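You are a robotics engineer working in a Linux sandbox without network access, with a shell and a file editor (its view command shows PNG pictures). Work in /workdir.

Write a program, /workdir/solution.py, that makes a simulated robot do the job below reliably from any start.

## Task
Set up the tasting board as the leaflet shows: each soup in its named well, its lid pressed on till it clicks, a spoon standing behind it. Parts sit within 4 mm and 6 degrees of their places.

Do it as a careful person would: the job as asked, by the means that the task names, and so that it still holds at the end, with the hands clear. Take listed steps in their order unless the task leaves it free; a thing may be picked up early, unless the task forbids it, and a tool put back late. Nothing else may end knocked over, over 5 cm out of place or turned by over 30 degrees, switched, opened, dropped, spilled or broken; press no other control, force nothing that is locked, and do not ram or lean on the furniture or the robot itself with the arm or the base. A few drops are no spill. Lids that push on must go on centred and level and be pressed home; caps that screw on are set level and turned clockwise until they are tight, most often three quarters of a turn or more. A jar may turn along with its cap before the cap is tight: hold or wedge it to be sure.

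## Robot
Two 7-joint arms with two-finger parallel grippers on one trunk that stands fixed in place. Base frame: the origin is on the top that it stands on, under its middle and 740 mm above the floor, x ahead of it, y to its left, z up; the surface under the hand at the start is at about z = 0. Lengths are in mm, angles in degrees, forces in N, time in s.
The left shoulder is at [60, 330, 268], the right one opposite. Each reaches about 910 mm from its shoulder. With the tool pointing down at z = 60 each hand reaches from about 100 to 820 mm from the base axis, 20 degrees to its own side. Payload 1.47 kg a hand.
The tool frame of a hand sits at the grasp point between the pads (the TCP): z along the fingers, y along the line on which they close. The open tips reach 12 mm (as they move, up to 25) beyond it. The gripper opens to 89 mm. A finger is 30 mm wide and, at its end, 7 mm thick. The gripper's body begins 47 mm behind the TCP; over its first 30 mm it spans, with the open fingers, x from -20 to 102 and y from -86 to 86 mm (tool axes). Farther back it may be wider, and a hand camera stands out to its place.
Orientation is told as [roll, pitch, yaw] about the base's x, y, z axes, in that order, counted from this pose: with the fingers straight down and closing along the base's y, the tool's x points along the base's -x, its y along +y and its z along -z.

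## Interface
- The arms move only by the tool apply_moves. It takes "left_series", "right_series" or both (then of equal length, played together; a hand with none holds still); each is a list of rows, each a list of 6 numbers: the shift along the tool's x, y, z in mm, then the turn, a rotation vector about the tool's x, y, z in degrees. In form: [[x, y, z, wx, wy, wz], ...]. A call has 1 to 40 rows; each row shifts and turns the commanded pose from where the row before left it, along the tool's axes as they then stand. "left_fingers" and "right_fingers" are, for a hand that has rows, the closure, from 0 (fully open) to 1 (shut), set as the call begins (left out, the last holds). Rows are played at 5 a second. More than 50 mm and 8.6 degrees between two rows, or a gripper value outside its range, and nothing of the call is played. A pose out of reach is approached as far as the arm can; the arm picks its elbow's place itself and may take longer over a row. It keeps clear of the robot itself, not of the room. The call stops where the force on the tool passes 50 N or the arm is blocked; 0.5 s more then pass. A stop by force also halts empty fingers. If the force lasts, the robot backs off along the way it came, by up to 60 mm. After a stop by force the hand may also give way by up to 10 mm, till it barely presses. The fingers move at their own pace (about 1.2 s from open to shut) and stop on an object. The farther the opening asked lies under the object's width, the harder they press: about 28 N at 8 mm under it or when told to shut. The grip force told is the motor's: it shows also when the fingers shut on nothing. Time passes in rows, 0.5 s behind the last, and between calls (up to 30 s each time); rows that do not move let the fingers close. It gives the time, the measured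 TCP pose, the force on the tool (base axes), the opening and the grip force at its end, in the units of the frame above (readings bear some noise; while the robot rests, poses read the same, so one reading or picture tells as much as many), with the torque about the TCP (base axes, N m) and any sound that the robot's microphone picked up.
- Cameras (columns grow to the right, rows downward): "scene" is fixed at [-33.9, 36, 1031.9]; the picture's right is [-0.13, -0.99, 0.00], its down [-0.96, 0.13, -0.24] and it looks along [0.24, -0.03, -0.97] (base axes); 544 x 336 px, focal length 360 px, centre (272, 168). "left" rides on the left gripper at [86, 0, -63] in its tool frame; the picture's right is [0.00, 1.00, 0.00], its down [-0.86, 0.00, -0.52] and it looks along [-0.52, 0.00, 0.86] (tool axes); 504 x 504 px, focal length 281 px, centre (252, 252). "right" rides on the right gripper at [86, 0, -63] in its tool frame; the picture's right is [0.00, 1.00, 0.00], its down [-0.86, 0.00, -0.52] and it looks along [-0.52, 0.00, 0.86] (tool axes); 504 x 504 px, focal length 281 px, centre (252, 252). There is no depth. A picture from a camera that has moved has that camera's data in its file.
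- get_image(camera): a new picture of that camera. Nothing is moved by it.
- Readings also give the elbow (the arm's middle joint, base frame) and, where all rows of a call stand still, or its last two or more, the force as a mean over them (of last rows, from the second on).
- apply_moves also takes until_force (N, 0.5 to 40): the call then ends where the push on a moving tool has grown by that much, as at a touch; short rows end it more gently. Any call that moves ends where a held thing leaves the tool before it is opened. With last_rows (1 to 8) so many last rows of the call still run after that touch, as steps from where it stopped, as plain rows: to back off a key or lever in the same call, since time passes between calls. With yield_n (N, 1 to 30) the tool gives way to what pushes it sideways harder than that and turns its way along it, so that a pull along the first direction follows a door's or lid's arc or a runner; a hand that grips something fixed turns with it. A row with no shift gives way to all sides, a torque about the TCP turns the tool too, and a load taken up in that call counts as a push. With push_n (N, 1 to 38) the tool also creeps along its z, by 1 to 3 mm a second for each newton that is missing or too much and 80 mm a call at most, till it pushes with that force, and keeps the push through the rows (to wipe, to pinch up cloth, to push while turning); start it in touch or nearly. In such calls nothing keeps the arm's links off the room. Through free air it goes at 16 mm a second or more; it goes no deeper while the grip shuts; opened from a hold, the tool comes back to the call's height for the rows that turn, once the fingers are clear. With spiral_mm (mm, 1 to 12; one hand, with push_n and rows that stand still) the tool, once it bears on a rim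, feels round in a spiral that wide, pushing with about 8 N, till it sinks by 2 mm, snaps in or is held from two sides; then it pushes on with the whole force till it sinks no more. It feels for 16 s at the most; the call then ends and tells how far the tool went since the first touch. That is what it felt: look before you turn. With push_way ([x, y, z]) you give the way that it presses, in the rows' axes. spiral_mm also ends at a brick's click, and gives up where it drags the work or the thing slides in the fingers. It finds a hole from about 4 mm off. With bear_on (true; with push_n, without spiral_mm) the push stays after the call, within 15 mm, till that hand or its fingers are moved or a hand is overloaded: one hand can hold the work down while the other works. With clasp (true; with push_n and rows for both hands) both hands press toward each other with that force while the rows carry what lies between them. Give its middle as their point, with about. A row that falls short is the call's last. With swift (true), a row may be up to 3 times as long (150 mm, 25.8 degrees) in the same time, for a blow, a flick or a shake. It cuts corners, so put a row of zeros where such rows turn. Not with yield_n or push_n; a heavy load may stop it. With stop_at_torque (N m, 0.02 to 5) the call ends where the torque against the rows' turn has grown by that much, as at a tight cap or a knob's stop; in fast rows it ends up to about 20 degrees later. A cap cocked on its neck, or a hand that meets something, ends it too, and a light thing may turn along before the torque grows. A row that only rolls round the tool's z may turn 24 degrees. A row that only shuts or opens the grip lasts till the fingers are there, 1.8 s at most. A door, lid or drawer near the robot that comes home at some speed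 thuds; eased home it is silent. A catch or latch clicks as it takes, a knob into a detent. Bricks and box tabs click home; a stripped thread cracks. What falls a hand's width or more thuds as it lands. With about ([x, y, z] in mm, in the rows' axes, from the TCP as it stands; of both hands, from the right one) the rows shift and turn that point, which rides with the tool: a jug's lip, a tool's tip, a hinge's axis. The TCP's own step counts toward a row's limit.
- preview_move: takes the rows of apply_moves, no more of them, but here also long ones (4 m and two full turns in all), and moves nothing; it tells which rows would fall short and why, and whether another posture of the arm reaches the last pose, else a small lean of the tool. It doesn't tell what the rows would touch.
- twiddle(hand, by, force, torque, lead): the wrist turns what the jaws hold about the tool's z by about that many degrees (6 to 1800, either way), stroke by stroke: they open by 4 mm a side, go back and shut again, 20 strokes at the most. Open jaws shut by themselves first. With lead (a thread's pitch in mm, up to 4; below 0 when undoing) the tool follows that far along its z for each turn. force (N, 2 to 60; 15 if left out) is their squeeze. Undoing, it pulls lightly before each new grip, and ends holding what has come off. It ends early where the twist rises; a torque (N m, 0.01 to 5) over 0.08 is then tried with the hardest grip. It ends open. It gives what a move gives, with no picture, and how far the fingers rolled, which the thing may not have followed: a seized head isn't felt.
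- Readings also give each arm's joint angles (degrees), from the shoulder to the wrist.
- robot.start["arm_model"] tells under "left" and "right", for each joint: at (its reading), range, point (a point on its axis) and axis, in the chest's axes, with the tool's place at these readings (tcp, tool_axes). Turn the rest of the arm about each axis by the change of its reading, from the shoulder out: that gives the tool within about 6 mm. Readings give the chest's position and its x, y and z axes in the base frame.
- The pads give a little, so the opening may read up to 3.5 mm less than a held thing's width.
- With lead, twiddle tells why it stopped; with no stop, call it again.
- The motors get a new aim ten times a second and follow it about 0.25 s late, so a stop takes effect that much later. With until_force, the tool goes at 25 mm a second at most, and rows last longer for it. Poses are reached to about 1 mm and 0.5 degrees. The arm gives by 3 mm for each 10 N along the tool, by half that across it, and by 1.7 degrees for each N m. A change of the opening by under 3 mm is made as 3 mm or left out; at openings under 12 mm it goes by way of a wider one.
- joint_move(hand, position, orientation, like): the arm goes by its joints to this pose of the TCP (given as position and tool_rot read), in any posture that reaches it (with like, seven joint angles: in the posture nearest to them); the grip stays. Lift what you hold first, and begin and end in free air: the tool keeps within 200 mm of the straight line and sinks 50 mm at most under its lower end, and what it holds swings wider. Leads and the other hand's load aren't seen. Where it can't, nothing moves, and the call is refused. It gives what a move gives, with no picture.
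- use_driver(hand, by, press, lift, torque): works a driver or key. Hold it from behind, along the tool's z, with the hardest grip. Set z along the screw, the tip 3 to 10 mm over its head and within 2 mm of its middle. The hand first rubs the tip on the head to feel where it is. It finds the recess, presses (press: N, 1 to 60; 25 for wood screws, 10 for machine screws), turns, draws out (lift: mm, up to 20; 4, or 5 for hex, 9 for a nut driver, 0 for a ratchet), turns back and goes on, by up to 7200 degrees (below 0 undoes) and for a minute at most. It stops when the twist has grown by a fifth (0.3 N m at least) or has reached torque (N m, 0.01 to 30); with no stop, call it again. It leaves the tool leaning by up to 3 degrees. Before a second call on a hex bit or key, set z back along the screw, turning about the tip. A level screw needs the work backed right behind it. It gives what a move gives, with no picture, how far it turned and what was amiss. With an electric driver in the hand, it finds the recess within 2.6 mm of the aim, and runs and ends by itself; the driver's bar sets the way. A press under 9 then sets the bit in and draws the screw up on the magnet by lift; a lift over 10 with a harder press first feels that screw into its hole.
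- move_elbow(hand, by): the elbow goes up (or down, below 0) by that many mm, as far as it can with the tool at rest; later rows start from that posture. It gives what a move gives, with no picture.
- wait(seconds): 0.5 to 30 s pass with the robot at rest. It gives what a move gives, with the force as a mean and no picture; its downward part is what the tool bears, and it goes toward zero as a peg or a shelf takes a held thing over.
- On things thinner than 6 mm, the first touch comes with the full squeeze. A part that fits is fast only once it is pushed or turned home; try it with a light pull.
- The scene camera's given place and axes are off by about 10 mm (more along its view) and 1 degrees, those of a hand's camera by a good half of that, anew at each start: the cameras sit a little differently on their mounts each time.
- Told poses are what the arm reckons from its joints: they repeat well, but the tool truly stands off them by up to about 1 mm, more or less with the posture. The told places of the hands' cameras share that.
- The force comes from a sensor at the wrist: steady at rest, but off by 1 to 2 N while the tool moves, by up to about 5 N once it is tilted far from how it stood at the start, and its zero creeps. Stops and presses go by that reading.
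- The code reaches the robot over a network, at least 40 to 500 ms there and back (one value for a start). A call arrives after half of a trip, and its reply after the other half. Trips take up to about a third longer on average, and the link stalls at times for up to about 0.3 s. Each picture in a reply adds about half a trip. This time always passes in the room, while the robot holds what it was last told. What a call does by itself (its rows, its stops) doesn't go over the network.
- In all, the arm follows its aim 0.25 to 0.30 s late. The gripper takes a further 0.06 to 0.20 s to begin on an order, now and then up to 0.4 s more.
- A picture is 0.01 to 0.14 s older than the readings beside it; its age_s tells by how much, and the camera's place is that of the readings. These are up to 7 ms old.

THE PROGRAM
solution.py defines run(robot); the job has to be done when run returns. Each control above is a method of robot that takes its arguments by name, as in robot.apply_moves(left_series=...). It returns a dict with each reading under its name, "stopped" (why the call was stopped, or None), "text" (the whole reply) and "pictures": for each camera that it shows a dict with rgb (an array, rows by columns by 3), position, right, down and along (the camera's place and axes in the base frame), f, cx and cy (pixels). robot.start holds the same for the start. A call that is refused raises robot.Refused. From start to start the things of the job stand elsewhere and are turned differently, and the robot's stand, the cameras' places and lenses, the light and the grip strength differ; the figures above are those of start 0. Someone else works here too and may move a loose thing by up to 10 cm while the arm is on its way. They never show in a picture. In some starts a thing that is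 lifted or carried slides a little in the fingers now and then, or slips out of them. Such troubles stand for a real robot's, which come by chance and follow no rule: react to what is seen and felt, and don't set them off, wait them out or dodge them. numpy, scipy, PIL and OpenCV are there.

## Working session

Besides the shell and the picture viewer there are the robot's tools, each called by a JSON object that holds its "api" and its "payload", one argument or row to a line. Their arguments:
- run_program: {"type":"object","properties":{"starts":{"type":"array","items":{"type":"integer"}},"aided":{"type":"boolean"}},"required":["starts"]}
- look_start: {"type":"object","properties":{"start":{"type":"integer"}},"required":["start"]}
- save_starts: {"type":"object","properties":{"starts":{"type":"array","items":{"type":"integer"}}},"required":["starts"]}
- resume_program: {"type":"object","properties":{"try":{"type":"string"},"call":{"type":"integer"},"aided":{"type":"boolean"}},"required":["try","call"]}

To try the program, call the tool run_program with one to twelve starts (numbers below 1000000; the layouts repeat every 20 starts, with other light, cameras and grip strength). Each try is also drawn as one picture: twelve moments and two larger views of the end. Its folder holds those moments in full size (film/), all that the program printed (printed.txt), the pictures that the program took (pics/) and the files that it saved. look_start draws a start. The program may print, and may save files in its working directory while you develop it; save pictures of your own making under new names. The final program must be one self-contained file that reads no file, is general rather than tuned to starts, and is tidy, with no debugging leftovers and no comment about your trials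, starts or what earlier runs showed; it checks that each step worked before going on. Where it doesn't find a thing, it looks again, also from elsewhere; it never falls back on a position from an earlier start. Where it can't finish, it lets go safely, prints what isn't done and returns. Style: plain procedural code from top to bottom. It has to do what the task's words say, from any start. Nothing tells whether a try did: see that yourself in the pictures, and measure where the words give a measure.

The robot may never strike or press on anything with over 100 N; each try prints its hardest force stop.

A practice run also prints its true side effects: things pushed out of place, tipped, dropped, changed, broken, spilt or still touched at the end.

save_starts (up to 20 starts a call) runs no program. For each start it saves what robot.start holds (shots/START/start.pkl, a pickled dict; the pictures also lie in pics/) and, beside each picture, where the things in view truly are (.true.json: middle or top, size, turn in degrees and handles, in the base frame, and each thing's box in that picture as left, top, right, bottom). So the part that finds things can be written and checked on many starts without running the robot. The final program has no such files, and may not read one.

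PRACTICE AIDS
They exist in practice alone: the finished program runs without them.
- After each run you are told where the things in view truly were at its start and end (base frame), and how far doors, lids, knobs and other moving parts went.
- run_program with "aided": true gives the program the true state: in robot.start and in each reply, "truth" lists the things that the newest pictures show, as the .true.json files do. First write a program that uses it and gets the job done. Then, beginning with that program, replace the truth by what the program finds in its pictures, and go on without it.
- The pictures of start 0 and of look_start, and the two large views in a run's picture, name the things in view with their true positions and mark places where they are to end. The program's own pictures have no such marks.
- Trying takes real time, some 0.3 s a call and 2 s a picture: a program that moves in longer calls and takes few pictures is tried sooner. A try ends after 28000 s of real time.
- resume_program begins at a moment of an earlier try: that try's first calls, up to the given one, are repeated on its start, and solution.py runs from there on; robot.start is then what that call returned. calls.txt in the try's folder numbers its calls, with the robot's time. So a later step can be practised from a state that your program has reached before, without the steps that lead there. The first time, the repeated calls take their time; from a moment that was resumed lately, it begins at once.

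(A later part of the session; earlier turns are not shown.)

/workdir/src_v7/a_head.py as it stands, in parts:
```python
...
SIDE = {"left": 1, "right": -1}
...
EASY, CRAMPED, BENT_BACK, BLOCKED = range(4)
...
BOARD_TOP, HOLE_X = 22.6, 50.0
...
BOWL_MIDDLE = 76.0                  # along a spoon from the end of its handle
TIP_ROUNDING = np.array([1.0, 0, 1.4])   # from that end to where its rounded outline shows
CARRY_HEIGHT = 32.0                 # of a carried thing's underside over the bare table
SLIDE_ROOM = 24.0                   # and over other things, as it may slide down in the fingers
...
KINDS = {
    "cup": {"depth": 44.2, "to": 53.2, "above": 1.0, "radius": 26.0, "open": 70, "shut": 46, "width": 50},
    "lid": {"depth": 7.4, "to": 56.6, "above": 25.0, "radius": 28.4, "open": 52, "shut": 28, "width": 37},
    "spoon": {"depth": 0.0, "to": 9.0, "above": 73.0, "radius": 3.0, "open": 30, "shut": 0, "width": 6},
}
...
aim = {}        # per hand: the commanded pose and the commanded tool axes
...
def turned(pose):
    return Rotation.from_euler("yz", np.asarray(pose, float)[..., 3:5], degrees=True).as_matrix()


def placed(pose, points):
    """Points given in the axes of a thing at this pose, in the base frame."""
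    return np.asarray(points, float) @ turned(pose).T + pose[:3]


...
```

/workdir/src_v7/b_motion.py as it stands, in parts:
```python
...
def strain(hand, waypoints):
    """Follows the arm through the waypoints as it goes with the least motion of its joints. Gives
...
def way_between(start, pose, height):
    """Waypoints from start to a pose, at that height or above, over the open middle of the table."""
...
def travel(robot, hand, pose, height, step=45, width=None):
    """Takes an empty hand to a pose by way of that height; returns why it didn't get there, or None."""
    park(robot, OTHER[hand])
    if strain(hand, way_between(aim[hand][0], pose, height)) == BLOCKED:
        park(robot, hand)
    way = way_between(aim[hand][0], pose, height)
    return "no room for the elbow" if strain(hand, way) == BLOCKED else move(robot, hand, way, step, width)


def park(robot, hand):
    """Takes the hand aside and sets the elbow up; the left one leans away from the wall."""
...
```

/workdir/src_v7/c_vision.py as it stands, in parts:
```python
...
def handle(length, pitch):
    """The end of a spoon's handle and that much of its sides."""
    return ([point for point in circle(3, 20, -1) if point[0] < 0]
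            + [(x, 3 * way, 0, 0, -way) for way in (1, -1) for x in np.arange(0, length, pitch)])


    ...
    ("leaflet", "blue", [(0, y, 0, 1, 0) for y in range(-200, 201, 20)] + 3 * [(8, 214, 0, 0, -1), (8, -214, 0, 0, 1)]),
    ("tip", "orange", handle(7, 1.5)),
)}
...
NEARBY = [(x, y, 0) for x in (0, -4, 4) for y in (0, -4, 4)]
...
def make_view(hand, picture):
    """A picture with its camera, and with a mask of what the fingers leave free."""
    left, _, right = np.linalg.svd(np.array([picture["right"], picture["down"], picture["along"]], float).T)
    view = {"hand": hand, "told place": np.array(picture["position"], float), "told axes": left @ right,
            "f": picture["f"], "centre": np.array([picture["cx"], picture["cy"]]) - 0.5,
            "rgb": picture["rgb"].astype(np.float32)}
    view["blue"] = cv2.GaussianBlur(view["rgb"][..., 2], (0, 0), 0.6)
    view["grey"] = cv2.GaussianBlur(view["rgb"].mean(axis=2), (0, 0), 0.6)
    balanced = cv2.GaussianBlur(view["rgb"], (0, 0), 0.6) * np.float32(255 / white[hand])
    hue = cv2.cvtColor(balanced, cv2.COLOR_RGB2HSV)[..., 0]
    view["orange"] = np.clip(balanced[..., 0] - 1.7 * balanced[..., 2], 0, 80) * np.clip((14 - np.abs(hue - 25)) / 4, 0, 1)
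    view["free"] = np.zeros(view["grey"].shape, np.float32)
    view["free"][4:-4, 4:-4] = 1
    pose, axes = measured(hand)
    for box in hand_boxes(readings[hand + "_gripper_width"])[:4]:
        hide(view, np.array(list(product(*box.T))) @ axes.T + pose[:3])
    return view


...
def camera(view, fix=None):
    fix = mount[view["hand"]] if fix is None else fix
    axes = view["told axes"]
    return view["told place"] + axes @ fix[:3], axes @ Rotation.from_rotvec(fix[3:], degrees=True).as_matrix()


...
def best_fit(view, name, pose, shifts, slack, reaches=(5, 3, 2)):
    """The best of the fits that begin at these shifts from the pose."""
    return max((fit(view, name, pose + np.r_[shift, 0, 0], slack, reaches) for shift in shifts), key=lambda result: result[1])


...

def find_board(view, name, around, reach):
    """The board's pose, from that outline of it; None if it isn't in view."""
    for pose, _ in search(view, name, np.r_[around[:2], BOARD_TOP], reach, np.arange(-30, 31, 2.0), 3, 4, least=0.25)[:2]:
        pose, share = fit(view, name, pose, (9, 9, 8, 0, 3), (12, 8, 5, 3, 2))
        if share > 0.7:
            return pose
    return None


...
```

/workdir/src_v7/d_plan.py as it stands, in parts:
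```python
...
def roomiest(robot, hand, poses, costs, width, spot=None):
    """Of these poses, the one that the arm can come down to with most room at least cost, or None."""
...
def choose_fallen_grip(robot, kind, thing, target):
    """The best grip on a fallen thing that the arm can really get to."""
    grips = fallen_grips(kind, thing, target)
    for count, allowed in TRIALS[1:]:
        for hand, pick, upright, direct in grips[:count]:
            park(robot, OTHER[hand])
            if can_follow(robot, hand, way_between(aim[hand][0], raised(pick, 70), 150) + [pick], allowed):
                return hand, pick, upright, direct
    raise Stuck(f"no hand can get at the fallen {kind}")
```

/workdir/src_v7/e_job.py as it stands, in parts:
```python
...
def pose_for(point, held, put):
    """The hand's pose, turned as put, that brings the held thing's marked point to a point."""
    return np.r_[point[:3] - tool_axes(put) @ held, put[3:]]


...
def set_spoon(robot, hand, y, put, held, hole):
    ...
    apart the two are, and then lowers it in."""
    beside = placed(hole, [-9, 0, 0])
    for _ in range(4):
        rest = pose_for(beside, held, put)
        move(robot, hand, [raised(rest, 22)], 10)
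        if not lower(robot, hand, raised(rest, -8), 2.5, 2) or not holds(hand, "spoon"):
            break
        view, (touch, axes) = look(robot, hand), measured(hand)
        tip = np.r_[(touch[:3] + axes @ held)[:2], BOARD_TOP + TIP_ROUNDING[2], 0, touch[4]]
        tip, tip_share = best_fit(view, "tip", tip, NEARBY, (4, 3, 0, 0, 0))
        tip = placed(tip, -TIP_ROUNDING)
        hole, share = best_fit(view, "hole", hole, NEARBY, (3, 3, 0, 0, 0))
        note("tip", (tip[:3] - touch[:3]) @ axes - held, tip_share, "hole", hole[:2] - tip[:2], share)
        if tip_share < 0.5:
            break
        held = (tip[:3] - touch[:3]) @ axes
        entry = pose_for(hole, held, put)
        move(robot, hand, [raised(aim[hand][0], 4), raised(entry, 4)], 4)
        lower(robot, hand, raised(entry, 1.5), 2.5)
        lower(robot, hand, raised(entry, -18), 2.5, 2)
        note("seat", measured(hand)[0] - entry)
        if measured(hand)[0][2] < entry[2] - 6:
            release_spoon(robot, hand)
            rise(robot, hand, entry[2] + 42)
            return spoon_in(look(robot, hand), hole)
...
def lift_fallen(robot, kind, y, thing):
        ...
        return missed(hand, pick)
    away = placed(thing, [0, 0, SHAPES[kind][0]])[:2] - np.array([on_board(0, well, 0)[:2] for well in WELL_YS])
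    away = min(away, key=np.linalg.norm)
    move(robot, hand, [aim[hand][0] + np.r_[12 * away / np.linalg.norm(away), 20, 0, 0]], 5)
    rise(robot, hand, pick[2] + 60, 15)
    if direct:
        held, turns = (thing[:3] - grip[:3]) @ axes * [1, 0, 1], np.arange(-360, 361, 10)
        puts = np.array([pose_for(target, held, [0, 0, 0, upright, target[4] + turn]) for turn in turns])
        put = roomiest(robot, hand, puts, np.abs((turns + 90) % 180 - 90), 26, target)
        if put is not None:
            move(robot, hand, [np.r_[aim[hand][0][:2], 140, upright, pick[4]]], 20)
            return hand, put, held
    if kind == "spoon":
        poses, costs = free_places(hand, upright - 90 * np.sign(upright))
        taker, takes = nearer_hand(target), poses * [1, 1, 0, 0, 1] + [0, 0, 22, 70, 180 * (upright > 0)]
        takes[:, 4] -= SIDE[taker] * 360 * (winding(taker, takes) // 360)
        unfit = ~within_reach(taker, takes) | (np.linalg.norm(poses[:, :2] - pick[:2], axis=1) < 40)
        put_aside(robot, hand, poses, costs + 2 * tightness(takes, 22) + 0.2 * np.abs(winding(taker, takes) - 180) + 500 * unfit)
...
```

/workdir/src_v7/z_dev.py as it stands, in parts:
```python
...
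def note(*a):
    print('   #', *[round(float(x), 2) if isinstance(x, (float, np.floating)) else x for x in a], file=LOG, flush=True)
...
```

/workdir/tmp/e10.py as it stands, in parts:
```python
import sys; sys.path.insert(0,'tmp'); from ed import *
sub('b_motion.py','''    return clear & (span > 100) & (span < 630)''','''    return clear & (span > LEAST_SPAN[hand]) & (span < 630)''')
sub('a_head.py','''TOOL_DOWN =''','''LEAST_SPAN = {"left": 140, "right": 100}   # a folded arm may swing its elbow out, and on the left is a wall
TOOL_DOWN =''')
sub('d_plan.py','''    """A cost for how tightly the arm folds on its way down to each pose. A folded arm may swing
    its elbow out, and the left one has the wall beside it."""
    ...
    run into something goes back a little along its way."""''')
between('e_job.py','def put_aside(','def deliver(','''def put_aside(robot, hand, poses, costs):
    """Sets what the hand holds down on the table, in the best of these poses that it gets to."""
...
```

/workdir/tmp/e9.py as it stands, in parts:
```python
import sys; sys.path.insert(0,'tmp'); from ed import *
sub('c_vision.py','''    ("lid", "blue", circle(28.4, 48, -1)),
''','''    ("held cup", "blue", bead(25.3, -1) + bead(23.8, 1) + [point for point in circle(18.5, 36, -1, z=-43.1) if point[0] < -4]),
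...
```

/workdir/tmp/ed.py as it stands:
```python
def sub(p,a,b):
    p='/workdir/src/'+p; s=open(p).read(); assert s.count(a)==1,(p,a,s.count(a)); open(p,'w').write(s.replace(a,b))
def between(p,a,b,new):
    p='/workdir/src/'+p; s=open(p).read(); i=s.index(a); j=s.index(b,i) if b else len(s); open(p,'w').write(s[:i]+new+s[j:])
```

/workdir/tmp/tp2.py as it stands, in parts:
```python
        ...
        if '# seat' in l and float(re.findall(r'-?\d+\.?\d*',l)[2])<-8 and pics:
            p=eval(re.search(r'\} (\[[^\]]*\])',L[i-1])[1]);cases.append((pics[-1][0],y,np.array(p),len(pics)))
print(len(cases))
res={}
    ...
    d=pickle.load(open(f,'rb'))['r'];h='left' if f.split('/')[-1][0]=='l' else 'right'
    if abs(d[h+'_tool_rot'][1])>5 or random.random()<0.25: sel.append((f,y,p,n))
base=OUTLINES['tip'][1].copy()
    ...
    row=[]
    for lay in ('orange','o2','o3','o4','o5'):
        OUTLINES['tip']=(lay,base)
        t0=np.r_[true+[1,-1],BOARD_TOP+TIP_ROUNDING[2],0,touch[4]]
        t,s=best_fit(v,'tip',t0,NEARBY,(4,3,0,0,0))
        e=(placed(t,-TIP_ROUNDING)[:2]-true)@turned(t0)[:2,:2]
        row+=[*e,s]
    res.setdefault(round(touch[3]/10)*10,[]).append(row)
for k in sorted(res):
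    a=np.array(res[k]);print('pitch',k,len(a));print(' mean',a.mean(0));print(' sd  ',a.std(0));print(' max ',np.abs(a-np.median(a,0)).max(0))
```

```bash
cd /workdir/tmp && python3 - <<'E'
s=open('tp2.py').read()
s=s.replace("cases.append((pics[-1][0],y,np.array(p),len(pics)))","cases.extend((q[0],y,np.array(p),len(pics)) for q in pics)")
s=s.replace("if abs(d[h+'_tool_rot'][1])>5 or random.random()<0.25:","if 1:")
s=s.replace("('orange','o2','o3','o4','o5')","('orange','o2','o5','o6','o7')")
s=s.replace("    row=[]","    v['o6']=np.clip(100*np.log((b[...,0]+12)/(b[...,2]+12)/1.6),0,50)\n    v['o7']=np.clip(b[...,0]-1.7*b[...,2],0,40)\n    row=[]")
s=s.replace("    res.setdefault","    if n>1 or np.abs(row[0::3]).max()>2: print(f[14:],round(touch[3]),np.array(row).round(1))\n    res.setdefault")
s=s.replace("for k in sorted(res):","for k in (-30,0):")
open('tp3.py','w').write(s)
E
python3 tp3.py
```

```text
224
035_start10/r663.pkl -32 [-1.2 -0.4  0.8 -1.2 -0.4  0.8 -2.1 -0.5  0.8 -2.1 -0.4  0.8 -2.  -0.4  0.8]
036_start13/l249.pkl 0 [ 3.8 -0.5  0.8  3.8 -0.5  0.8 -1.7 -0.6  0.8 -1.8 -0.5  0.8 -1.7 -0.5  0.8]
042_start38/r227.pkl 0 [-0.2  0.4  0.9 -1.3  0.4  1.  -2.2  0.5  0.8 -2.1  0.5  0.8 -1.5  0.4  0.7]
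042_start40/r279.pkl 0 [ 6.2 -0.7  0.8  6.2 -0.7  0.8 -0.4  0.1  0.9 -0.3  0.   0.8  1.  -0.2  0.9]
042_start42/l346.pkl -29 [-1.8 -0.   0.9 -1.8 -0.   0.9 -2.2  0.1  1.  -1.9  0.   1.  -2.   0.   1. ]
042_start42/r372.pkl 0 [-1.8  1.3  0.8 -1.8  1.2  0.8 -2.2  1.3  0.9 -2.2  1.2  1.  -1.8  1.4  1. ]
042_start42/r380.pkl 0 [-1.   0.5  1.  -1.   0.5  1.  -1.5 -0.   0.8 -1.4  0.1  0.8 -1.1  0.6  0.8]
043_start48/l295.pkl -30 [11.1  0.5  0.4 11.1  0.5  0.4 10.2  0.4  0.6 -2.   1.   0.  10.6  0.4  0.8]
043_start48/l303.pkl -30 [-1.2  0.3  1.  -1.3  0.2  0.9 -1.4  0.2  1.  -1.2  0.2  1.  -1.3  0.2  0.9]
043_start48/l311.pkl -30 [ 0.3  0.2  1.   0.2  0.2  1.  -0.   0.2  1.   0.2  0.2  1.   0.2  0.2  1. ]
043_start48/r340.pkl 20 [-1.5 -2.1  1.  -1.5 -2.1  1.  -2.1 -2.1  1.  -1.9 -2.   1.  -1.8 -2.   1. ]
043_start50/r260.pkl 0 [ 2.8 -2.   0.6  2.8 -2.   0.6  2.1 -2.3  0.8  2.1 -2.2  0.8  2.5 -2.2  0.9]
043_start50/r268.pkl 0 [ 1.1 -0.5  0.7  1.1 -0.5  0.7  0.4 -0.4  0.7  0.4 -0.6  0.7  0.6 -0.6  0.8]
043_start50/r276.pkl 0 [ 0.5 -0.   0.6  0.5 -0.   0.6 -0.2  0.   0.6 -0.2 -0.1  0.7 -0.1 -0.3  0.8]
043_start50/r284.pkl 0 [-0.3  0.   0.8 -0.3  0.   0.8 -0.3  0.2  0.7  0.1  0.1  0.8 -0.8 -0.1  0.8]
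049_start55/r448.pkl -32 [ 0.3 -0.1  1.   0.3 -0.2  0.8 -2.  -0.2  1.  -1.8 -0.1  0.9 -0.7 -0.1  0.8]
049_start55/r456.pkl -32 [-1.4 -0.1  0.8  6.3 -0.2  0.8 -2.4 -0.2  0.9 -2.1 -0.1  0.8  0.3 -0.2  0.9]
049_start55/r464.pkl -32 [ 2.3 -0.2  0.8 -0.7 -0.1  0.8 -2.5 -0.2  0.8 -2.1 -0.1  0.9  2.4 -0.2  0.8]
049_start55/r472.pkl -32 [ 0.6 -0.   1.  -0.3 -0.   0.8 -0.4 -0.1  0.8  1.2 -0.1  0.8 -0.1 -0.   0.8]
pitch -30 14
 mean [ 0.66 -0.13  0.86  0.9  -0.14  0.85 -0.26 -0.04  0.9  -0.86  0.02  0.86  0.52 -0.06  0.9 ]
 sd   [3.08 0.38 0.14 3.38 0.38 0.13 3.08 0.37 0.11 1.14 0.44 0.25 3.01 0.39 0.08]
 max  [10.81  0.69  0.45 11.18  0.68  0.4  10.87  1.01  0.33  2.09  1.08  0.9  10.75  0.95  0.15]
pitch 0 199
 mean [-0.06  0.1   0.98 -0.06  0.1   0.98 -0.37  0.13  0.96 -0.29  0.13  0.96 -0.2   0.14  0.97]
 sd   [0.73 0.44 0.06 0.73 0.44 0.06 0.52 0.44 0.09 0.53 0.45 0.08 0.51 0.44 0.07]
 max  [6.31 2.11 0.35 6.31 2.11 0.35 2.44 2.35 0.4  2.39 2.35 0.4  2.7  2.32 0.35]
```

```bash
cd /workdir/tmp && python3 - <<'E'
s=open('tp3.py').read()
s=s.replace("('orange','o2','o5','o6','o7')","('o5','o6','o7')")
s=s.replace("BOARD_TOP+TIP_ROUNDING[2]","BOARD_TOP+3")
s=s.replace("placed(t,-TIP_ROUNDING)","placed(t,[3*np.linalg.norm(t[:3]-camera(v)[0])/(camera(v)[0][2]-t[2])-3,0,-3])")
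s=s.replace("for k in (-30,0):","for k in sorted(res):")
open('tp4.py','w').write(s)
E
python3 tp4.py
```

```text
224
035_start10/l252.pkl -32 [ 2.6 -0.1  1.   2.8 -0.1  1.   2.6 -0.2  1. ]
035_start10/r537.pkl -32 [ 2.  -0.8  1.   2.  -0.8  1.   2.4 -0.9  1. ]
040_start32/r284.pkl 0 [ 0.  -0.2  0.9  0.1 -0.2  0.9  2.2 -0.2  1. ]
042_start42/r372.pkl 0 [-1.6  1.3  0.9 -1.6  1.2  0.9 -1.2  1.4  1. ]
042_start42/r380.pkl 0 [-0.9 -0.   0.8 -0.9  0.   0.8 -0.4  0.3  0.8]
043_start48/l295.pkl -30 [11.6  0.3  0.6 11.7  0.4  0.6  5.9  0.9  0.3]
043_start48/l303.pkl -30 [0.  0.2 1.  0.2 0.3 1.  0.1 0.2 0.9]
043_start48/l311.pkl -30 [1.4 0.2 1.  1.8 0.2 1.  1.7 0.2 1. ]
043_start50/r260.pkl 0 [ 2.7 -2.3  0.8  2.7 -2.2  0.8  3.1 -2.2  0.9]
043_start50/r268.pkl 0 [ 0.9 -0.4  0.8  1.  -0.6  0.8  1.2 -0.6  0.8]
043_start50/r276.pkl 0 [ 1.7 -0.7  0.6  0.4 -0.3  0.6  0.5 -0.4  0.8]
043_start50/r284.pkl 0 [ 0.2 -0.5  0.8 -0.4 -0.1  0.7 -0.2 -0.1  0.8]
049_start55/r448.pkl -32 [-0.3 -0.1  0.8  3.2 -0.2  0.8  3.4 -0.1  0.8]
049_start55/r456.pkl -32 [ 0.7 -0.2  0.8  0.5 -0.1  0.8  3.9 -0.2  0.8]
049_start55/r464.pkl -32 [ 2.2 -0.3  0.8  8.9 -0.3  0.8  4.1 -0.3  0.8]
049_start55/r472.pkl -32 [ 2.3 -0.1  0.8  9.1 -0.2  0.8  2.7  0.   0.8]
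pitch -30 14
 mean [ 1.81 -0.02  0.89  3.09 -0.02  0.89  2.21  0.    0.85]
 sd   [2.88 0.42 0.09 3.72 0.43 0.1  1.66 0.48 0.18]
 max  [10.3   1.2   0.25  9.92  1.22  0.25  3.77  1.13  0.57]
pitch -20 1
 mean [0.2  0.48 1.   0.62 0.48 0.95 0.64 0.57 0.95]
 sd   [0. 0. 0. 0. 0. 0. 0. 0. 0.]
 max  [0. 0. 0. 0. 0. 0. 0. 0. 0.]
pitch -10 4
 mean [ 0.17 -0.07  0.72  0.16 -0.09  0.74  0.34 -0.14  0.81]
 sd   [0.31 0.36 0.03 0.31 0.39 0.09 0.32 0.3  0.15]
 max  [0.62 0.56 0.03 0.68 0.61 0.15 0.67 0.45 0.22]
pitch 0 199
 mean [0.23 0.13 0.96 0.29 0.14 0.96 0.39 0.16 0.97]
 sd   [0.53 0.45 0.09 0.53 0.44 0.09 0.52 0.44 0.07]
 max  [2.46 2.41 0.4  2.42 2.36 0.35 2.7  2.31 0.35]
pitch 10 2
 mean [ 0.5  -0.31  1.    0.58 -0.29  1.    0.66 -0.31  1.  ]
 sd   [0.12 0.17 0.   0.1  0.2  0.   0.16 0.17 0.  ]
 max  [0.12 0.17 0.   0.1  0.2  0.   0.16 0.17 0.  ]
pitch 20 4
 mean [-0.68 -1.86  0.92 -0.5  -1.84  1.   -0.54 -1.83  0.98]
 sd   [0.61 0.15 0.02 0.58 0.22 0.   0.54 0.19 0.03]
 max  [0.87 0.25 0.04 0.79 0.3  0.   0.84 0.29 0.08]
```

```bash
cd /workdir/tmp && python3 - <<'E'
s=open('tp3.py').read()
s=s.replace("('orange','o2','o5','o6','o7')","('orange','o5','o6','o7')")
s=s.replace("t0=np.r_[true+[1,-1],BOARD_TOP+TIP_ROUNDING[2],0,touch[4]]","""t0=np.r_[true+jit,BOARD_TOP+3];sg=t0-camera(v)[0]
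        t0=np.r_[t0,-np.degrees(np.arctan2(np.hypot(*sg[:2]),-sg[2])),np.degrees(np.arctan2(sg[1],sg[0]))]""")
s=s.replace("    row=[]","    row=[];jit=np.random.uniform(-5,5,2)")
s=s.replace("(placed(t,-TIP_ROUNDING)[:2]-true)@turned(t0)[:2,:2]","(t[:2]-true)@turned(t0*[1,1,1,0,1])[:2,:2]")
s=s.replace("for k in (-30,0):","for k in sorted(res):")
open('tp4.py','w').write(s)
E
python3 tp4.py
```

```text
224
035_start10/l357.pkl -30 [ 0.5 -0.1  1.   0.1 -0.1  0.7 -7.5  0.1  0.8  0.4 -0.   1. ]
036_start13/l249.pkl 0 [ 4.4  0.1  0.9 -1.4 -0.6  0.8 -1.4 -0.6  0.8 -1.2 -0.6  0.8]
037_start19/r298.pkl 0 [ 5.1  0.1  0.8 -0.5  0.8  0.8 -0.7  0.7  0.7 -0.4  0.7  0.9]
042_start42/r372.pkl 0 [-1.3  1.3  1.  -1.7  1.3  0.9 -1.7  1.2  0.9 -1.4  1.4  1. ]
042_start42/r380.pkl 0 [ 3.5  0.2  1.  -1.   0.1  0.8 -1.   0.1  0.8 -0.5  0.4  0.8]
043_start48/l295.pkl -30 [12.7  0.2  0.6 11.   0.2  0.9 -1.   2.7  0.  -1.   2.7  0. ]
043_start48/l303.pkl -30 [-0.3  0.3  1.  -0.6  0.3  1.  -0.4  0.3  1.  -0.2  0.4  1. ]
043_start48/l311.pkl -30 [0.8 0.2 1.  0.6 0.2 0.8 0.8 0.2 0.8 0.9 0.3 0.8]
043_start49/r214.pkl 0 [ 2.8 -0.2  1.   0.4 -0.4  1.   0.5 -0.3  1.   0.6 -0.3  1. ]
043_start50/r260.pkl 0 [ 3.1 -1.6  0.6  2.6 -2.4  0.8  2.6 -2.3  0.8  3.  -2.3  0.8]
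043_start50/r268.pkl 0 [ 1.6 -0.7  0.7  0.9 -0.3  0.7  0.9 -0.4  0.7  1.1 -0.6  0.8]
043_start50/r276.pkl 0 [ 1.1 -0.3  0.8  0.3  0.1  0.6  0.3 -0.   0.6  0.4 -0.3  0.8]
043_start50/r284.pkl 0 [ 0.2 -0.   0.8 -0.6  0.1  0.6 -0.5 -0.   0.6 -0.4 -0.1  0.7]
049_start55/r448.pkl -32 [ 0.7 -0.1  0.9 -1.5 -0.2  1.  -1.3 -0.1  1.  -1.5 -0.1  1. ]
049_start55/r456.pkl -32 [-1.6 -0.1  1.  -1.8 -0.3  1.  -1.5 -0.3  1.  -1.6 -0.2  1. ]
049_start55/r464.pkl -32 [ 2.8 -0.3  0.8 -1.4 -0.2  1.  -1.3 -0.1  1.  -1.3 -0.2  1. ]
049_start55/r472.pkl -32 [ 1.6  0.   1.   0.1 -0.1  1.   0.3 -0.1  1.   0.1 -0.1  1. ]
pitch -30 14
 mean [ 1.34 -0.07  0.94  0.45 -0.08  0.92 -0.81  0.12  0.86 -0.26  0.13  0.88]
 sd   [3.36 0.4  0.12 3.09 0.38 0.11 2.1  0.81 0.26 1.03 0.82 0.26]
 max  [11.9   0.9   0.45 10.99  0.88  0.3   6.77  2.77  1.    1.63  2.81  1.  ]
pitch -20 1
 mean [ 0.23  0.55  1.   -0.16  0.47  0.8   0.06  0.49  0.8   0.07  0.54  0.8 ]
 sd   [0. 0. 0. 0. 0. 0. 0. 0. 0. 0. 0. 0.]
 max  [0. 0. 0. 0. 0. 0. 0. 0. 0. 0. 0. 0.]
pitch -10 4
 mean [ 0.95 -0.18  0.95  0.04 -0.08  0.73  0.05 -0.08  0.74  0.18 -0.09  0.8 ]
 sd   [0.19 0.32 0.06 0.29 0.5  0.06 0.29 0.49 0.06 0.32 0.35 0.07]
 max  [0.3  0.7  0.12 0.57 0.83 0.08 0.57 0.83 0.1  0.64 0.54 0.1 ]
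pitch 0 199
 mean [0.43 0.16 0.98 0.1  0.16 0.96 0.18 0.16 0.96 0.27 0.19 0.97]
 sd   [0.71 0.43 0.05 0.52 0.47 0.1  0.52 0.46 0.1  0.5  0.46 0.08]
 max  [4.71 1.75 0.35 2.47 2.58 0.45 2.39 2.49 0.45 2.7  2.48 0.4 ]
pitch 10 2
 mean [ 0.55 -0.44  1.    0.4  -0.4   1.    0.5  -0.41  1.    0.55 -0.42  1.  ]
 sd   [0.16 0.09 0.   0.13 0.13 0.   0.11 0.12 0.   0.16 0.11 0.  ]
 max  [0.16 0.09 0.   0.13 0.13 0.   0.11 0.12 0.   0.16 0.11 0.  ]
pitch 20 4
 mean [-0.47 -1.92  1.   -0.72 -1.91  0.98 -0.56 -1.86  0.99 -0.58 -1.85  0.99]
 sd   [0.36 0.28 0.   0.54 0.17 0.03 0.5  0.23 0.02 0.47 0.21 0.02]
 max  [0.46 0.45 0.   0.76 0.24 0.03 0.64 0.35 0.05 0.74 0.31 0.05]
```

```bash
cd /workdir && python3 - <<'E'
import sys; sys.path.insert(0,'tmp')
from ed import *
sub('a_head.py','''TIP_ROUNDING = np.array([1.0, 0, 1.4])   # from that end to where its rounded outline shows
''','')
sub('c_vision.py','''    ("tip", "orange", handle(7, 1.5)),''','''    ("tip", "warm", handle(7, 1.5)),''')
sub('c_vision.py','''    view["orange"] = np.clip(balanced[..., 0] - 1.7 * balanced[..., 2], 0, 80) * np.clip((14 - np.abs(hue - 25)) / 4, 0, 1)
''','''    warmth = balanced[..., 0] - 1.7 * balanced[..., 2]
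    view["warm"] = np.clip(warmth, 0, 40)
    view["orange"] = np.clip(warmth, 0, 80) * np.clip((14 - np.abs(hue - 25)) / 4, 0, 1)
''')
sub('c_vision.py','''def find_board(view''','''def spoon_end(view, guess):
    """Where the rounded end of a held spoon rests on the board, or None if it isn't near the guess.
    Its outline is taken to face the camera."""
    ball = np.r_[guess[:2], BOARD_TOP + KINDS["spoon"]["radius"]]
    x, y, z = ball - camera(view)[0]
    facing = np.r_[ball, np.degrees([-np.arctan2(np.hypot(x, y), -z), np.arctan2(y, x)])]
    for spread in (1, 2.5):
        ball, share = best_fit(view, "tip", facing, spread * np.array(NEARBY), (4, 3, 0, 0, 0))
        if share > 0.5:
            return np.r_[ball[:2], BOARD_TOP]
    return None


def find_board(view''')
between('e_job.py','''        tip = np.r_[(touch[:3] + axes @ held)[:2], BOARD_TOP''','''        entry = pose_for(hole, held, put)''','''        tip = spoon_end(view, touch[:3] + axes @ held)
        if tip is None:
            break
        hole = best_fit(view, "hole", hole, NEARBY, (3, 3, 0, 0, 0))[0]
        note("tip", (tip - touch[:3]) @ axes - held, "hole", hole[:2] - tip[:2])
        held = (tip - touch[:3]) @ axes
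''')
sub('b_motion.py','''    if strain(hand, way_between(aim[hand][0], pose, height)) == BLOCKED:
        park(robot, hand)''','''    if strain(hand, way_between(aim[hand][0], pose, height)) > CRAMPED:
        park(robot, hand)''')
sub('d_plan.py','''                return hand, pick, upright, direct
    raise''','''                return hand, pick, upright, direct
        for hand in SIDE:
            park(robot, hand)
    raise''')
sub('e_job.py','''        put = roomiest(robot, hand, puts, np.abs((turns + 90) % 180 - 90), 26, target)
''','''        behind_lid = np.cos(np.radians(turns)) > 0.4
        put = roomiest(robot, hand, puts, 0.15 * np.abs((turns + 90) % 180 - 90) + 200 * behind_lid, 26, target)
''')
E
grep -n "def between" -A6 tmp/ed.py; sed -n '/^def set_spoon/,/^def release/p' src/e_job.py; grep -n "stance\|== straighten" runs/049_start56/log.txt | cut -c1-100; grep -n "stance\|== straighten" runs/049_start63/log.txt | cut -c1-100
```

```text
3:def between(p,a,b,new):
4-    p='/workdir/src/'+p; s=open(p).read(); i=s.index(a); j=s.index(b,i) if b else len(s); open(p,'w').write(s[:i]+new+s[j:])
def set_spoon(robot, hand, y, put, held, hole):
    """Rests the spoon's end on the board beside the hole, where the picture shows exactly how far
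    apart the two are, and then lowers it in."""
    beside = placed(hole, [-9, 0, 0])
    for _ in range(4):
        rest = pose_for(beside, held, put)
        move(robot, hand, [raised(rest, 22)], 10)
        if not lower(robot, hand, raised(rest, -8), 2.5, 2) or not holds(hand, "spoon"):
            break
        view, (touch, axes) = look(robot, hand), measured(hand)
        tip = spoon_end(view, touch[:3] + axes @ held)
        if tip is None:
            break
        hole = best_fit(view, "hole", hole, NEARBY, (3, 3, 0, 0, 0))[0]
        note("tip", (tip - touch[:3]) @ axes - held, "hole", hole[:2] - tip[:2])
        held = (tip - touch[:3]) @ axes
        entry = pose_for(hole, held, put)
        move(robot, hand, [raised(aim[hand][0], 4), raised(entry, 4)], 4)
        lower(robot, hand, raised(entry, 1.5), 2.5)
        lower(robot, hand, raised(entry, -18), 2.5, 2)
        note("seat", measured(hand)[0] - entry)
        if measured(hand)[0][2] < entry[2] - 6:
            release_spoon(robot, hand)
            rise(robot, hand, entry[2] + 42)
            return spoon_in(look(robot, hand), hole)
        rise(robot, hand, entry[2] + 22)
    if holds(hand, "spoon"):
        put_aside(robot, hand, *free_places(hand, put[3]))
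    return False


def release_spoon(robot, hand):
534:== straighten spoon 120
537:   # stance [-0.1 -0.5] 0.2 ['T0 Y0[-1.0, 0.0]']
538:== straighten spoon 40
541:   # stance [1.9 3.4] 1.85 ['T4 Y2[1.0, 3.0]']
551:   # stance [-6.3  6.6] 4.83 ['T10 Y6[-5.0, 5.0]']
561:   # stance [-1.4 -2.9] -0.77 ['T4 Y1[-1.0, -2.0]']
571:   # stance [0.  2.4] 1.6 ['T3 Y1[0.0, 3.0]']
572:== straighten spoon -40
575:   # stance [4.7 6.2] 1.55 ['T8 Y1[3.0, 5.0]']
585:   # stance [ 4.5 -2.2] 5.8 ['T4 Y7[2.0, -1.0]']
595:   # stance [3.  6.2] 7.39 ['T8 Y7[1.0, 5.0]']
605:   # stance [ 6.8 -0.8] 9.62 ['T7 Y12[4.0, -1.0]']
615:   # stance [-0.2 -0.7] 7.49 ['T0 Y7[-1.0, 0.0]']
626:   # stance [-4.1  0.5] 0.14 ['T4 Y0[-4.0, 1.0]']
636:   # stance [-1.5 -1.7] -5.52 ['T1 Y-5[-2.0, -1.0]']
647:   # stance [1.6 4.6] -0.27 ['T6 Y0[0.0, 4.0]']
657:   # stance [-3.5 -0.8] 0.72 ['T3 Y1[-3.0, 0.0]']
658:== straighten spoon -120
661:   # stance [-6.7  1.5] -0.04 ['T7 Y1[-5.0, 1.0]']
671:   # stance [-7.1 -0.5] -7.36 ['T7 Y-7[-5.0, -1.0]']
681:   # stance [ 2.4 -0.8] -5.55 ['T2 Y-5[1.0, 0.0]']
692:   # stance [-0.1  5.2] -1.63 ['T7 Y1[0.0, 5.0]']
702:   # stance [-1.4  6. ] -0.82 ['T7 Y0[-1.0, 5.0]']
712:   # stance [-0.1 -1.3] 0.26 ['T0 Y0[0.0, 0.0]']
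713:== straighten spoon 120
716:   # stance [-0.1 -0.6] -0.09 ['T0 Y0[-1.0, 0.0]']
717:== straighten spoon 40
720:   # stance [0.2 1.9] -0.01 ['T3 Y1[0.0, 3.0]']
721:== straighten spoon -40
724:   # stance [-3.6 -0.8] 0.38 ['T3 Y1[-3.0, 0.0]']
734:   # stance [-3.1 -0.7] 5.64 ['T3 Y5[-3.0, -1.0]']
744:   # stance [ 3.9 -1.4] 7.25 ['T4 Y9[2.0, -1.0]']
754:   # stance [-0.5 -1.9] 8.05 ['T2 Y8[-1.0, -1.0]']
765:   # stance [ 0.4 -2.8] -0.19 ['T2 Y0[0.0, -1.0]']
766:== straighten spoon -120
769:   # stance [-0.2 -1.1] 0.09 ['T0 Y0[0.0, 0.0]']
770:== straighten spoon 120
773:   # stance [-0.2 -0.6] 0.04 ['T0 Y0[-1.0, 0.0]']
774:== straighten spoon 40
777:   # stance [0.5 1.9] -0.42 ['T3 Y1[0.0, 3.0]']
778:== straighten spoon -40
781:   # stance [ 0.3 -2.7] 0.13 ['T2 Y0[0.0, -1.0]']
782:== straighten spoon -120
785:   # stance [-0.2 -0.9] 0.4 ['T0 Y0[0.0, 0.0]']
618:== straighten spoon 120
621:   # stance [-0.  -0.3] 0.42 ['T0 Y1[-1.0, 0.0]']
622:== straighten spoon 40
625:   # stance [0.6 6. ] -0.74 ['T7 Y0[0.0, 4.0]']
635:   # stance [-6.5  0.1] -0.02 ['T7 Y0[-5.0, -1.0]']
645:   # stance [ 0.2 -0.6] -0.31 ['T0 Y0[0.0, -1.0]']
646:== straighten spoon -40
649:   # stance [ 2.5 -0.4] 173.76 ['T3 Y174[1.0, -1.0]']
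660:   # stance [-0.7 -0.2] 78.92 ['T0 Y79[-1.0, 0.0]']
671:   # stance [ 2.8 -0.7] -0.26 ['T3 Y0[2.0, -1.0]']
672:== straighten spoon -120
675:   # stance [-6.4 -1.7] 0.65 ['T7 Y0[-5.0, -2.0]']
685:   # stance [-0. -0.] 5.57 ['T0 Y6[0.0, 0.0]']
696:   # stance [-6.4 -1.3] 0.83 ['T7 Y0[-5.0, -1.0]']
706:   # stance [-1.4 -0.4] 3.51 ['T1 Y4[-1.0, 0.0]']
717:   # stance [-6.2  1.1] -0.2 ['T7 Y1[-5.0, 1.0]']
727:   # stance [-0.1 -0.1] -3.19 ['T0 Y-3[0.0, 0.0]']
728:== straighten spoon 120
731:   # stance [ 0.2 -0.3] 0.34 ['T0 Y1[-1.0, 0.0]']
732:== straighten spoon 40
735:   # stance [ 0.2 -0.5] -0.21 ['T0 Y0[0.0, -1.0]']
736:== straighten spoon -40
739:   # stance [ 2.9 -1. ] -0.14 ['T3 Y0[2.0, 0.0]']
749:   # stance [-0.2 -0.2] -2.87 ['T0 Y-3[-1.0, 0.0]']
750:== straighten spoon -120
753:   # stance [ 0.2 -0. ] -2.98 ['T0 Y-3[0.0, 0.0]']
754:== straighten spoon 120
757:   # stance [ 0.2 -0.4] 0.38 ['T0 Y1[-1.0, 0.0]']
758:== straighten spoon 40
761:   # stance [ 0.4 -0.5] -0.47 ['T0 Y0[0.0, -1.0]']
762:== straighten spoon -40
765:   # stance [-0.4 -0.3] -3.5 ['T0 Y-3[-1.0, 0.0]']
776:   # stance [-0.1 -0.1] 0.25 ['T0 Y1[-1.0, 0.0]']
777:== straighten spoon -120
780:   # stance [0.2 0. ] -3.19 ['T0 Y-3[0.0, 0.0]']
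781:== straighten spoon 120
784:   # stance [ 0.2 -0.3] 0.37 ['T0 Y1[-1.0, 0.0]']
785:== straighten spoon 40
788:   # stance [ 0.3 -0.5] -0.6 ['T0 Y0[0.0, -1.0]']
789:== straighten spoon -40
792:   # stance [-0.3 -0.2] 0.21 ['T0 Y1[-1.0, 0.0]']
793:== straighten spoon -120
796:   # stance [ 0.2 -0.1] -2.91 ['T0 Y-3[0.0, 0.0]']
```

```bash
cd /workdir && for s in 56 62; do echo "--- $s"; grep -n -B9 "^== hunt\|^== put_aside" runs/049_start$s/log.txt | cut -c1-215 | grep -v "^--" ; done
```

```text
--- 56
44-   # sight cup 120 -> [190.1 222.1  45.    0.    0. ] cpu 0.27
45-37 l apply {'until_force': 4} [189.5, 222.0, 54.9] [0.1, -16.2, 150.1] F [0.0, 0.0, 0.3] w 70.0 q [-1, -38, 48, 172, 34, 59, -18] t 63.9 
46-38 l apply {'until_force': 4} [190.5, 221.9, 45.3] [0.1, -16.2, 150.1] F [0.0, -0.1, 0.5] w 70.0 q [1, -33, 46, 173, 32, 54, -16] t 65.2 
47-39 l apply {'left_fingers': 0.48} [190.3, 222.0, 45.4] [0.1, -16.2, 150.1] F [-0.1, -0.2, 0.9] w 50.2 q [1, -33, 46, 173, 32, 54, -16] t 67.1 
48-== deliver left cup 120
49-41 l apply  [190.2, 222.0, 75.4] [0.1, -16.0, 150.1] F [0.0, -0.1, -0.5] w 50.2 q [3, -42, 41, 171, 30, 64, -16] t 69.2 
50-42 l apply  [254.0, 241.3, 75.8] [0.2, -16.3, 158.9] F [-0.1, 0.0, 0.2] w 45.2 q [-13, -27, 40, 164, 21, 57, -14] t 70.7 ['stopped in row 5 (left hand): the held thing left the tool; the commanded pose is now the
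51-43 l apply {'left_fingers': 0.21} [254.2, 241.1, 76.0] [0.1, -16.2, 158.8] F [-0.2, 0.0, 0.2] w 70.3 q [-13, -27, 40, 164, 21, 57, -14] t 71.7 
52-44 l apply  [253.2, 240.8, 179.9] [0.1, -16.1, 158.8] F [0.0, -0.1, 0.2] w 70.3 q [-10, -42, 30, 154, 17, 80, -16] t 73.6 
53:== hunt cup 120
127-101 r apply  [421.2, 212.3, 96.4] [-0.2, -14.5, -0.2] F [-0.2, 0.3, -0.4] w 49.5 q [22, 53, 56, 84, -62, 67, -88] t 178.6 
128-102 r apply  [418.1, 211.0, 96.0] [-0.1, -16.2, -0.2] F [-0.3, -0.4, -0.6] w 49.5 q [22, 52, 55, 86, -63, 66, -87] t 179.6 
129-103 r PIC tomato d[0.9, 0.0, -20.0] z[52.0, 100.0] yaw-101.0 tilt3
130-   # held cup [ 1.4  0.3 -1.1] -2.61 0.69
131-   # mark [ 2.   0.9 -0.8  0.   0. ] 1.0
132-104 r apply  [421.8, 212.3, 72.6] [-0.1, -13.8, -0.1] F [-0.4, 0.5, -0.6] w 49.5 q [23, 55, 54, 84, -62, 65, -88] t 181.7 
133-105 r apply {'until_force': 3} [420.8, 211.8, 65.3] [-0.1, -13.8, -0.1] F [0.0, 0.3, 0.2] w 49.5 q [23, 56, 54, 84, -63, 64, -88] t 183.2 ['TOUCH']
134-   # seat [ 1.  -0.3 14.9 -0.2 -0.1] True
135-106 r apply  [421.5, 212.4, 72.6] [-0.1, -13.8, -0.1] F [0.0, 0.3, -0.2] w 49.5 q [23, 55, 54, 84, -62, 65, -88] t 184.1 
136:== put_aside right
137-108 r apply  [242.0, 149.5, 114.5] [0.2, -16.1, -110.7] F [0.0, 0.8, -0.7] w 49.5 q [30, 38, 49, 96, -26, 77, 18] t 190.9 
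138-109 r apply {'until_force': 3} [240.7, 150.2, 43.4] [0.2, -16.1, -110.6] F [-0.4, 1.3, 0.2] w 49.5 q [33, 44, 45, 98, -31, 69, 20] t 194.9 ['TOUCH']
139-110 r apply {'right_fingers': 0.19} [240.8, 150.1, 43.4] [0.2, -16.1, -110.6] F [-0.3, 1.1, -0.3] w 71.6 q [33, 44, 45, 98, -31, 69, 20] t 196.2 
140-111 r apply {'right_fingers': 0.19} [240.7, 150.1, 43.4] [0.2, -16.1, -110.6] F [-0.3, 0.9, 0.0] w 71.6 q [33, 44, 45, 98, -31, 69, 20] t 197.2 
141-112 r apply  [239.9, 150.0, 180.4] [0.2, -16.0, -110.6] F [-0.3, 1.0, 0.0] w 71.6 q [31, 32, 50, 91, -22, 84, 16] t 199.3 
142:== hunt cup 120
--- 62
285-205 r apply {'push_n': 27} [369.5, -75.3, 77.8] [-1.3, -0.2, -104.7] F [-8.9, -3.8, 29.1] w 48.7 q [-12, 4, 51, 142, -4, 37, -33] t 309.1 
286-206 r apply {'push_n': 33} [369.4, -74.8, 77.2] [-1.3, -0.1, -104.6] F [-9.7, -4.6, 34.2] w 48.7 q [-12, 4, 51, 142, -4, 37, -33] t 310.9 
287-207 r apply {'push_n': 38} [369.5, -74.5, 77.0] [-1.4, -0.2, -104.7] F [-10.9, -5.5, 37.2] w 48.7 q [-12, 5, 51, 141, -4, 37, -33] t 312.8 
288-208 r apply  [369.4, -78.4, 93.6] [-0.1, 0.0, -104.8] F [-0.2, 0.4, -0.3] w 48.7 q [-12, -1, 51, 142, 1, 38, -37] t 314.2 
289-209 r apply  [369.0, -78.4, 116.7] [-0.2, 0.0, -104.8] F [-0.2, -0.1, -0.3] w 48.7 q [-11, -6, 50, 141, 7, 43, -41] t 315.1 
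290-210 r PIC black d[0.0, 0.4, -84.7] z[9.0, 54.0] yaw-70.0 tilt0 | lid d[-5.0, 1.4, -16.7] z[81.0, 118.0] yaw104.0 tilt14
291-   # lid [-1.8 -0.9 -3.5  0.   0. ] 0.4
292-211 r apply {'right_fingers': 0.41} [369.4, -78.2, 116.7] [0.3, 0.3, -104.8] F [-0.3, 0.2, -0.1] w 52.1 q [-11, -6, 50, 141, 7, 42, -41] t 317.0 
293-212 r apply  [368.7, -78.9, 180.5] [0.3, 0.3, -104.8] F [-0.3, 0.2, -0.3] w 52.1 q [-8, -15, 46, 136, 13, 55, -47] t 318.7 
294:== hunt lid -120
328-238 r PIC black d[5.4, -2.9, -86.7] z[9.0, 54.0] yaw-70.0 tilt0 | lid d[-0.6, 0.1, -58.7] z[44.0, 77.0] yaw108.0 tilt11
329-   # sight lid -120 -> [364.4 -75.6  58.8  11.5 156.6] cpu 0.29
330-239 r apply {'until_force': 4} [364.7, -75.5, 94.3] [0.1, 0.0, -105.1] F [-0.4, 0.2, 0.0] w 52.4 q [-34, -3, 74, 142, 5, 38, -38] t 366.4 
331-240 r apply {'until_force': 4} [365.2, -75.5, 84.7] [0.1, 0.0, -105.1] F [-0.4, 0.3, 0.1] w 52.4 q [-34, 2, 74, 143, -3, 36, -33] t 367.6 
332-241 r apply {'right_fingers': 0.68} [365.1, -75.6, 84.6] [0.1, 0.0, -105.1] F [-0.4, 0.1, 0.2] w 46.8 q [-34, 2, 74, 143, -3, 36, -33] t 369.1 
333-242 r apply {'right_fingers': 0.41} [365.1, -75.6, 84.6] [0.1, 0.0, -105.1] F [-0.2, 0.2, 0.1] w 51.5 q [-34, 2, 74, 143, -3, 36, -33] t 370.1 
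334-243 r apply  [364.4, -75.9, 139.9] [0.1, 0.0, -105.1] F [-0.3, 0.2, 0.2] w 51.5 q [-28, -17, 66, 139, 20, 49, -50] t 371.6 
335-244 r apply {'right_fingers': 0.41} [364.4, -75.8, 139.6] [0.0, 0.0, -105.1] F [-0.4, 0.3, 0.1] w 51.5 q [-28, -16, 66, 139, 20, 49, -50] t 372.4 
336-245 r apply  [364.3, -75.6, 180.7] [0.1, 0.1, -105.1] F [-0.3, 0.3, -0.2] w 51.5 q [-23, -22, 60, 136, 22, 58, -53] t 373.4 
337:== hunt lid -120
```

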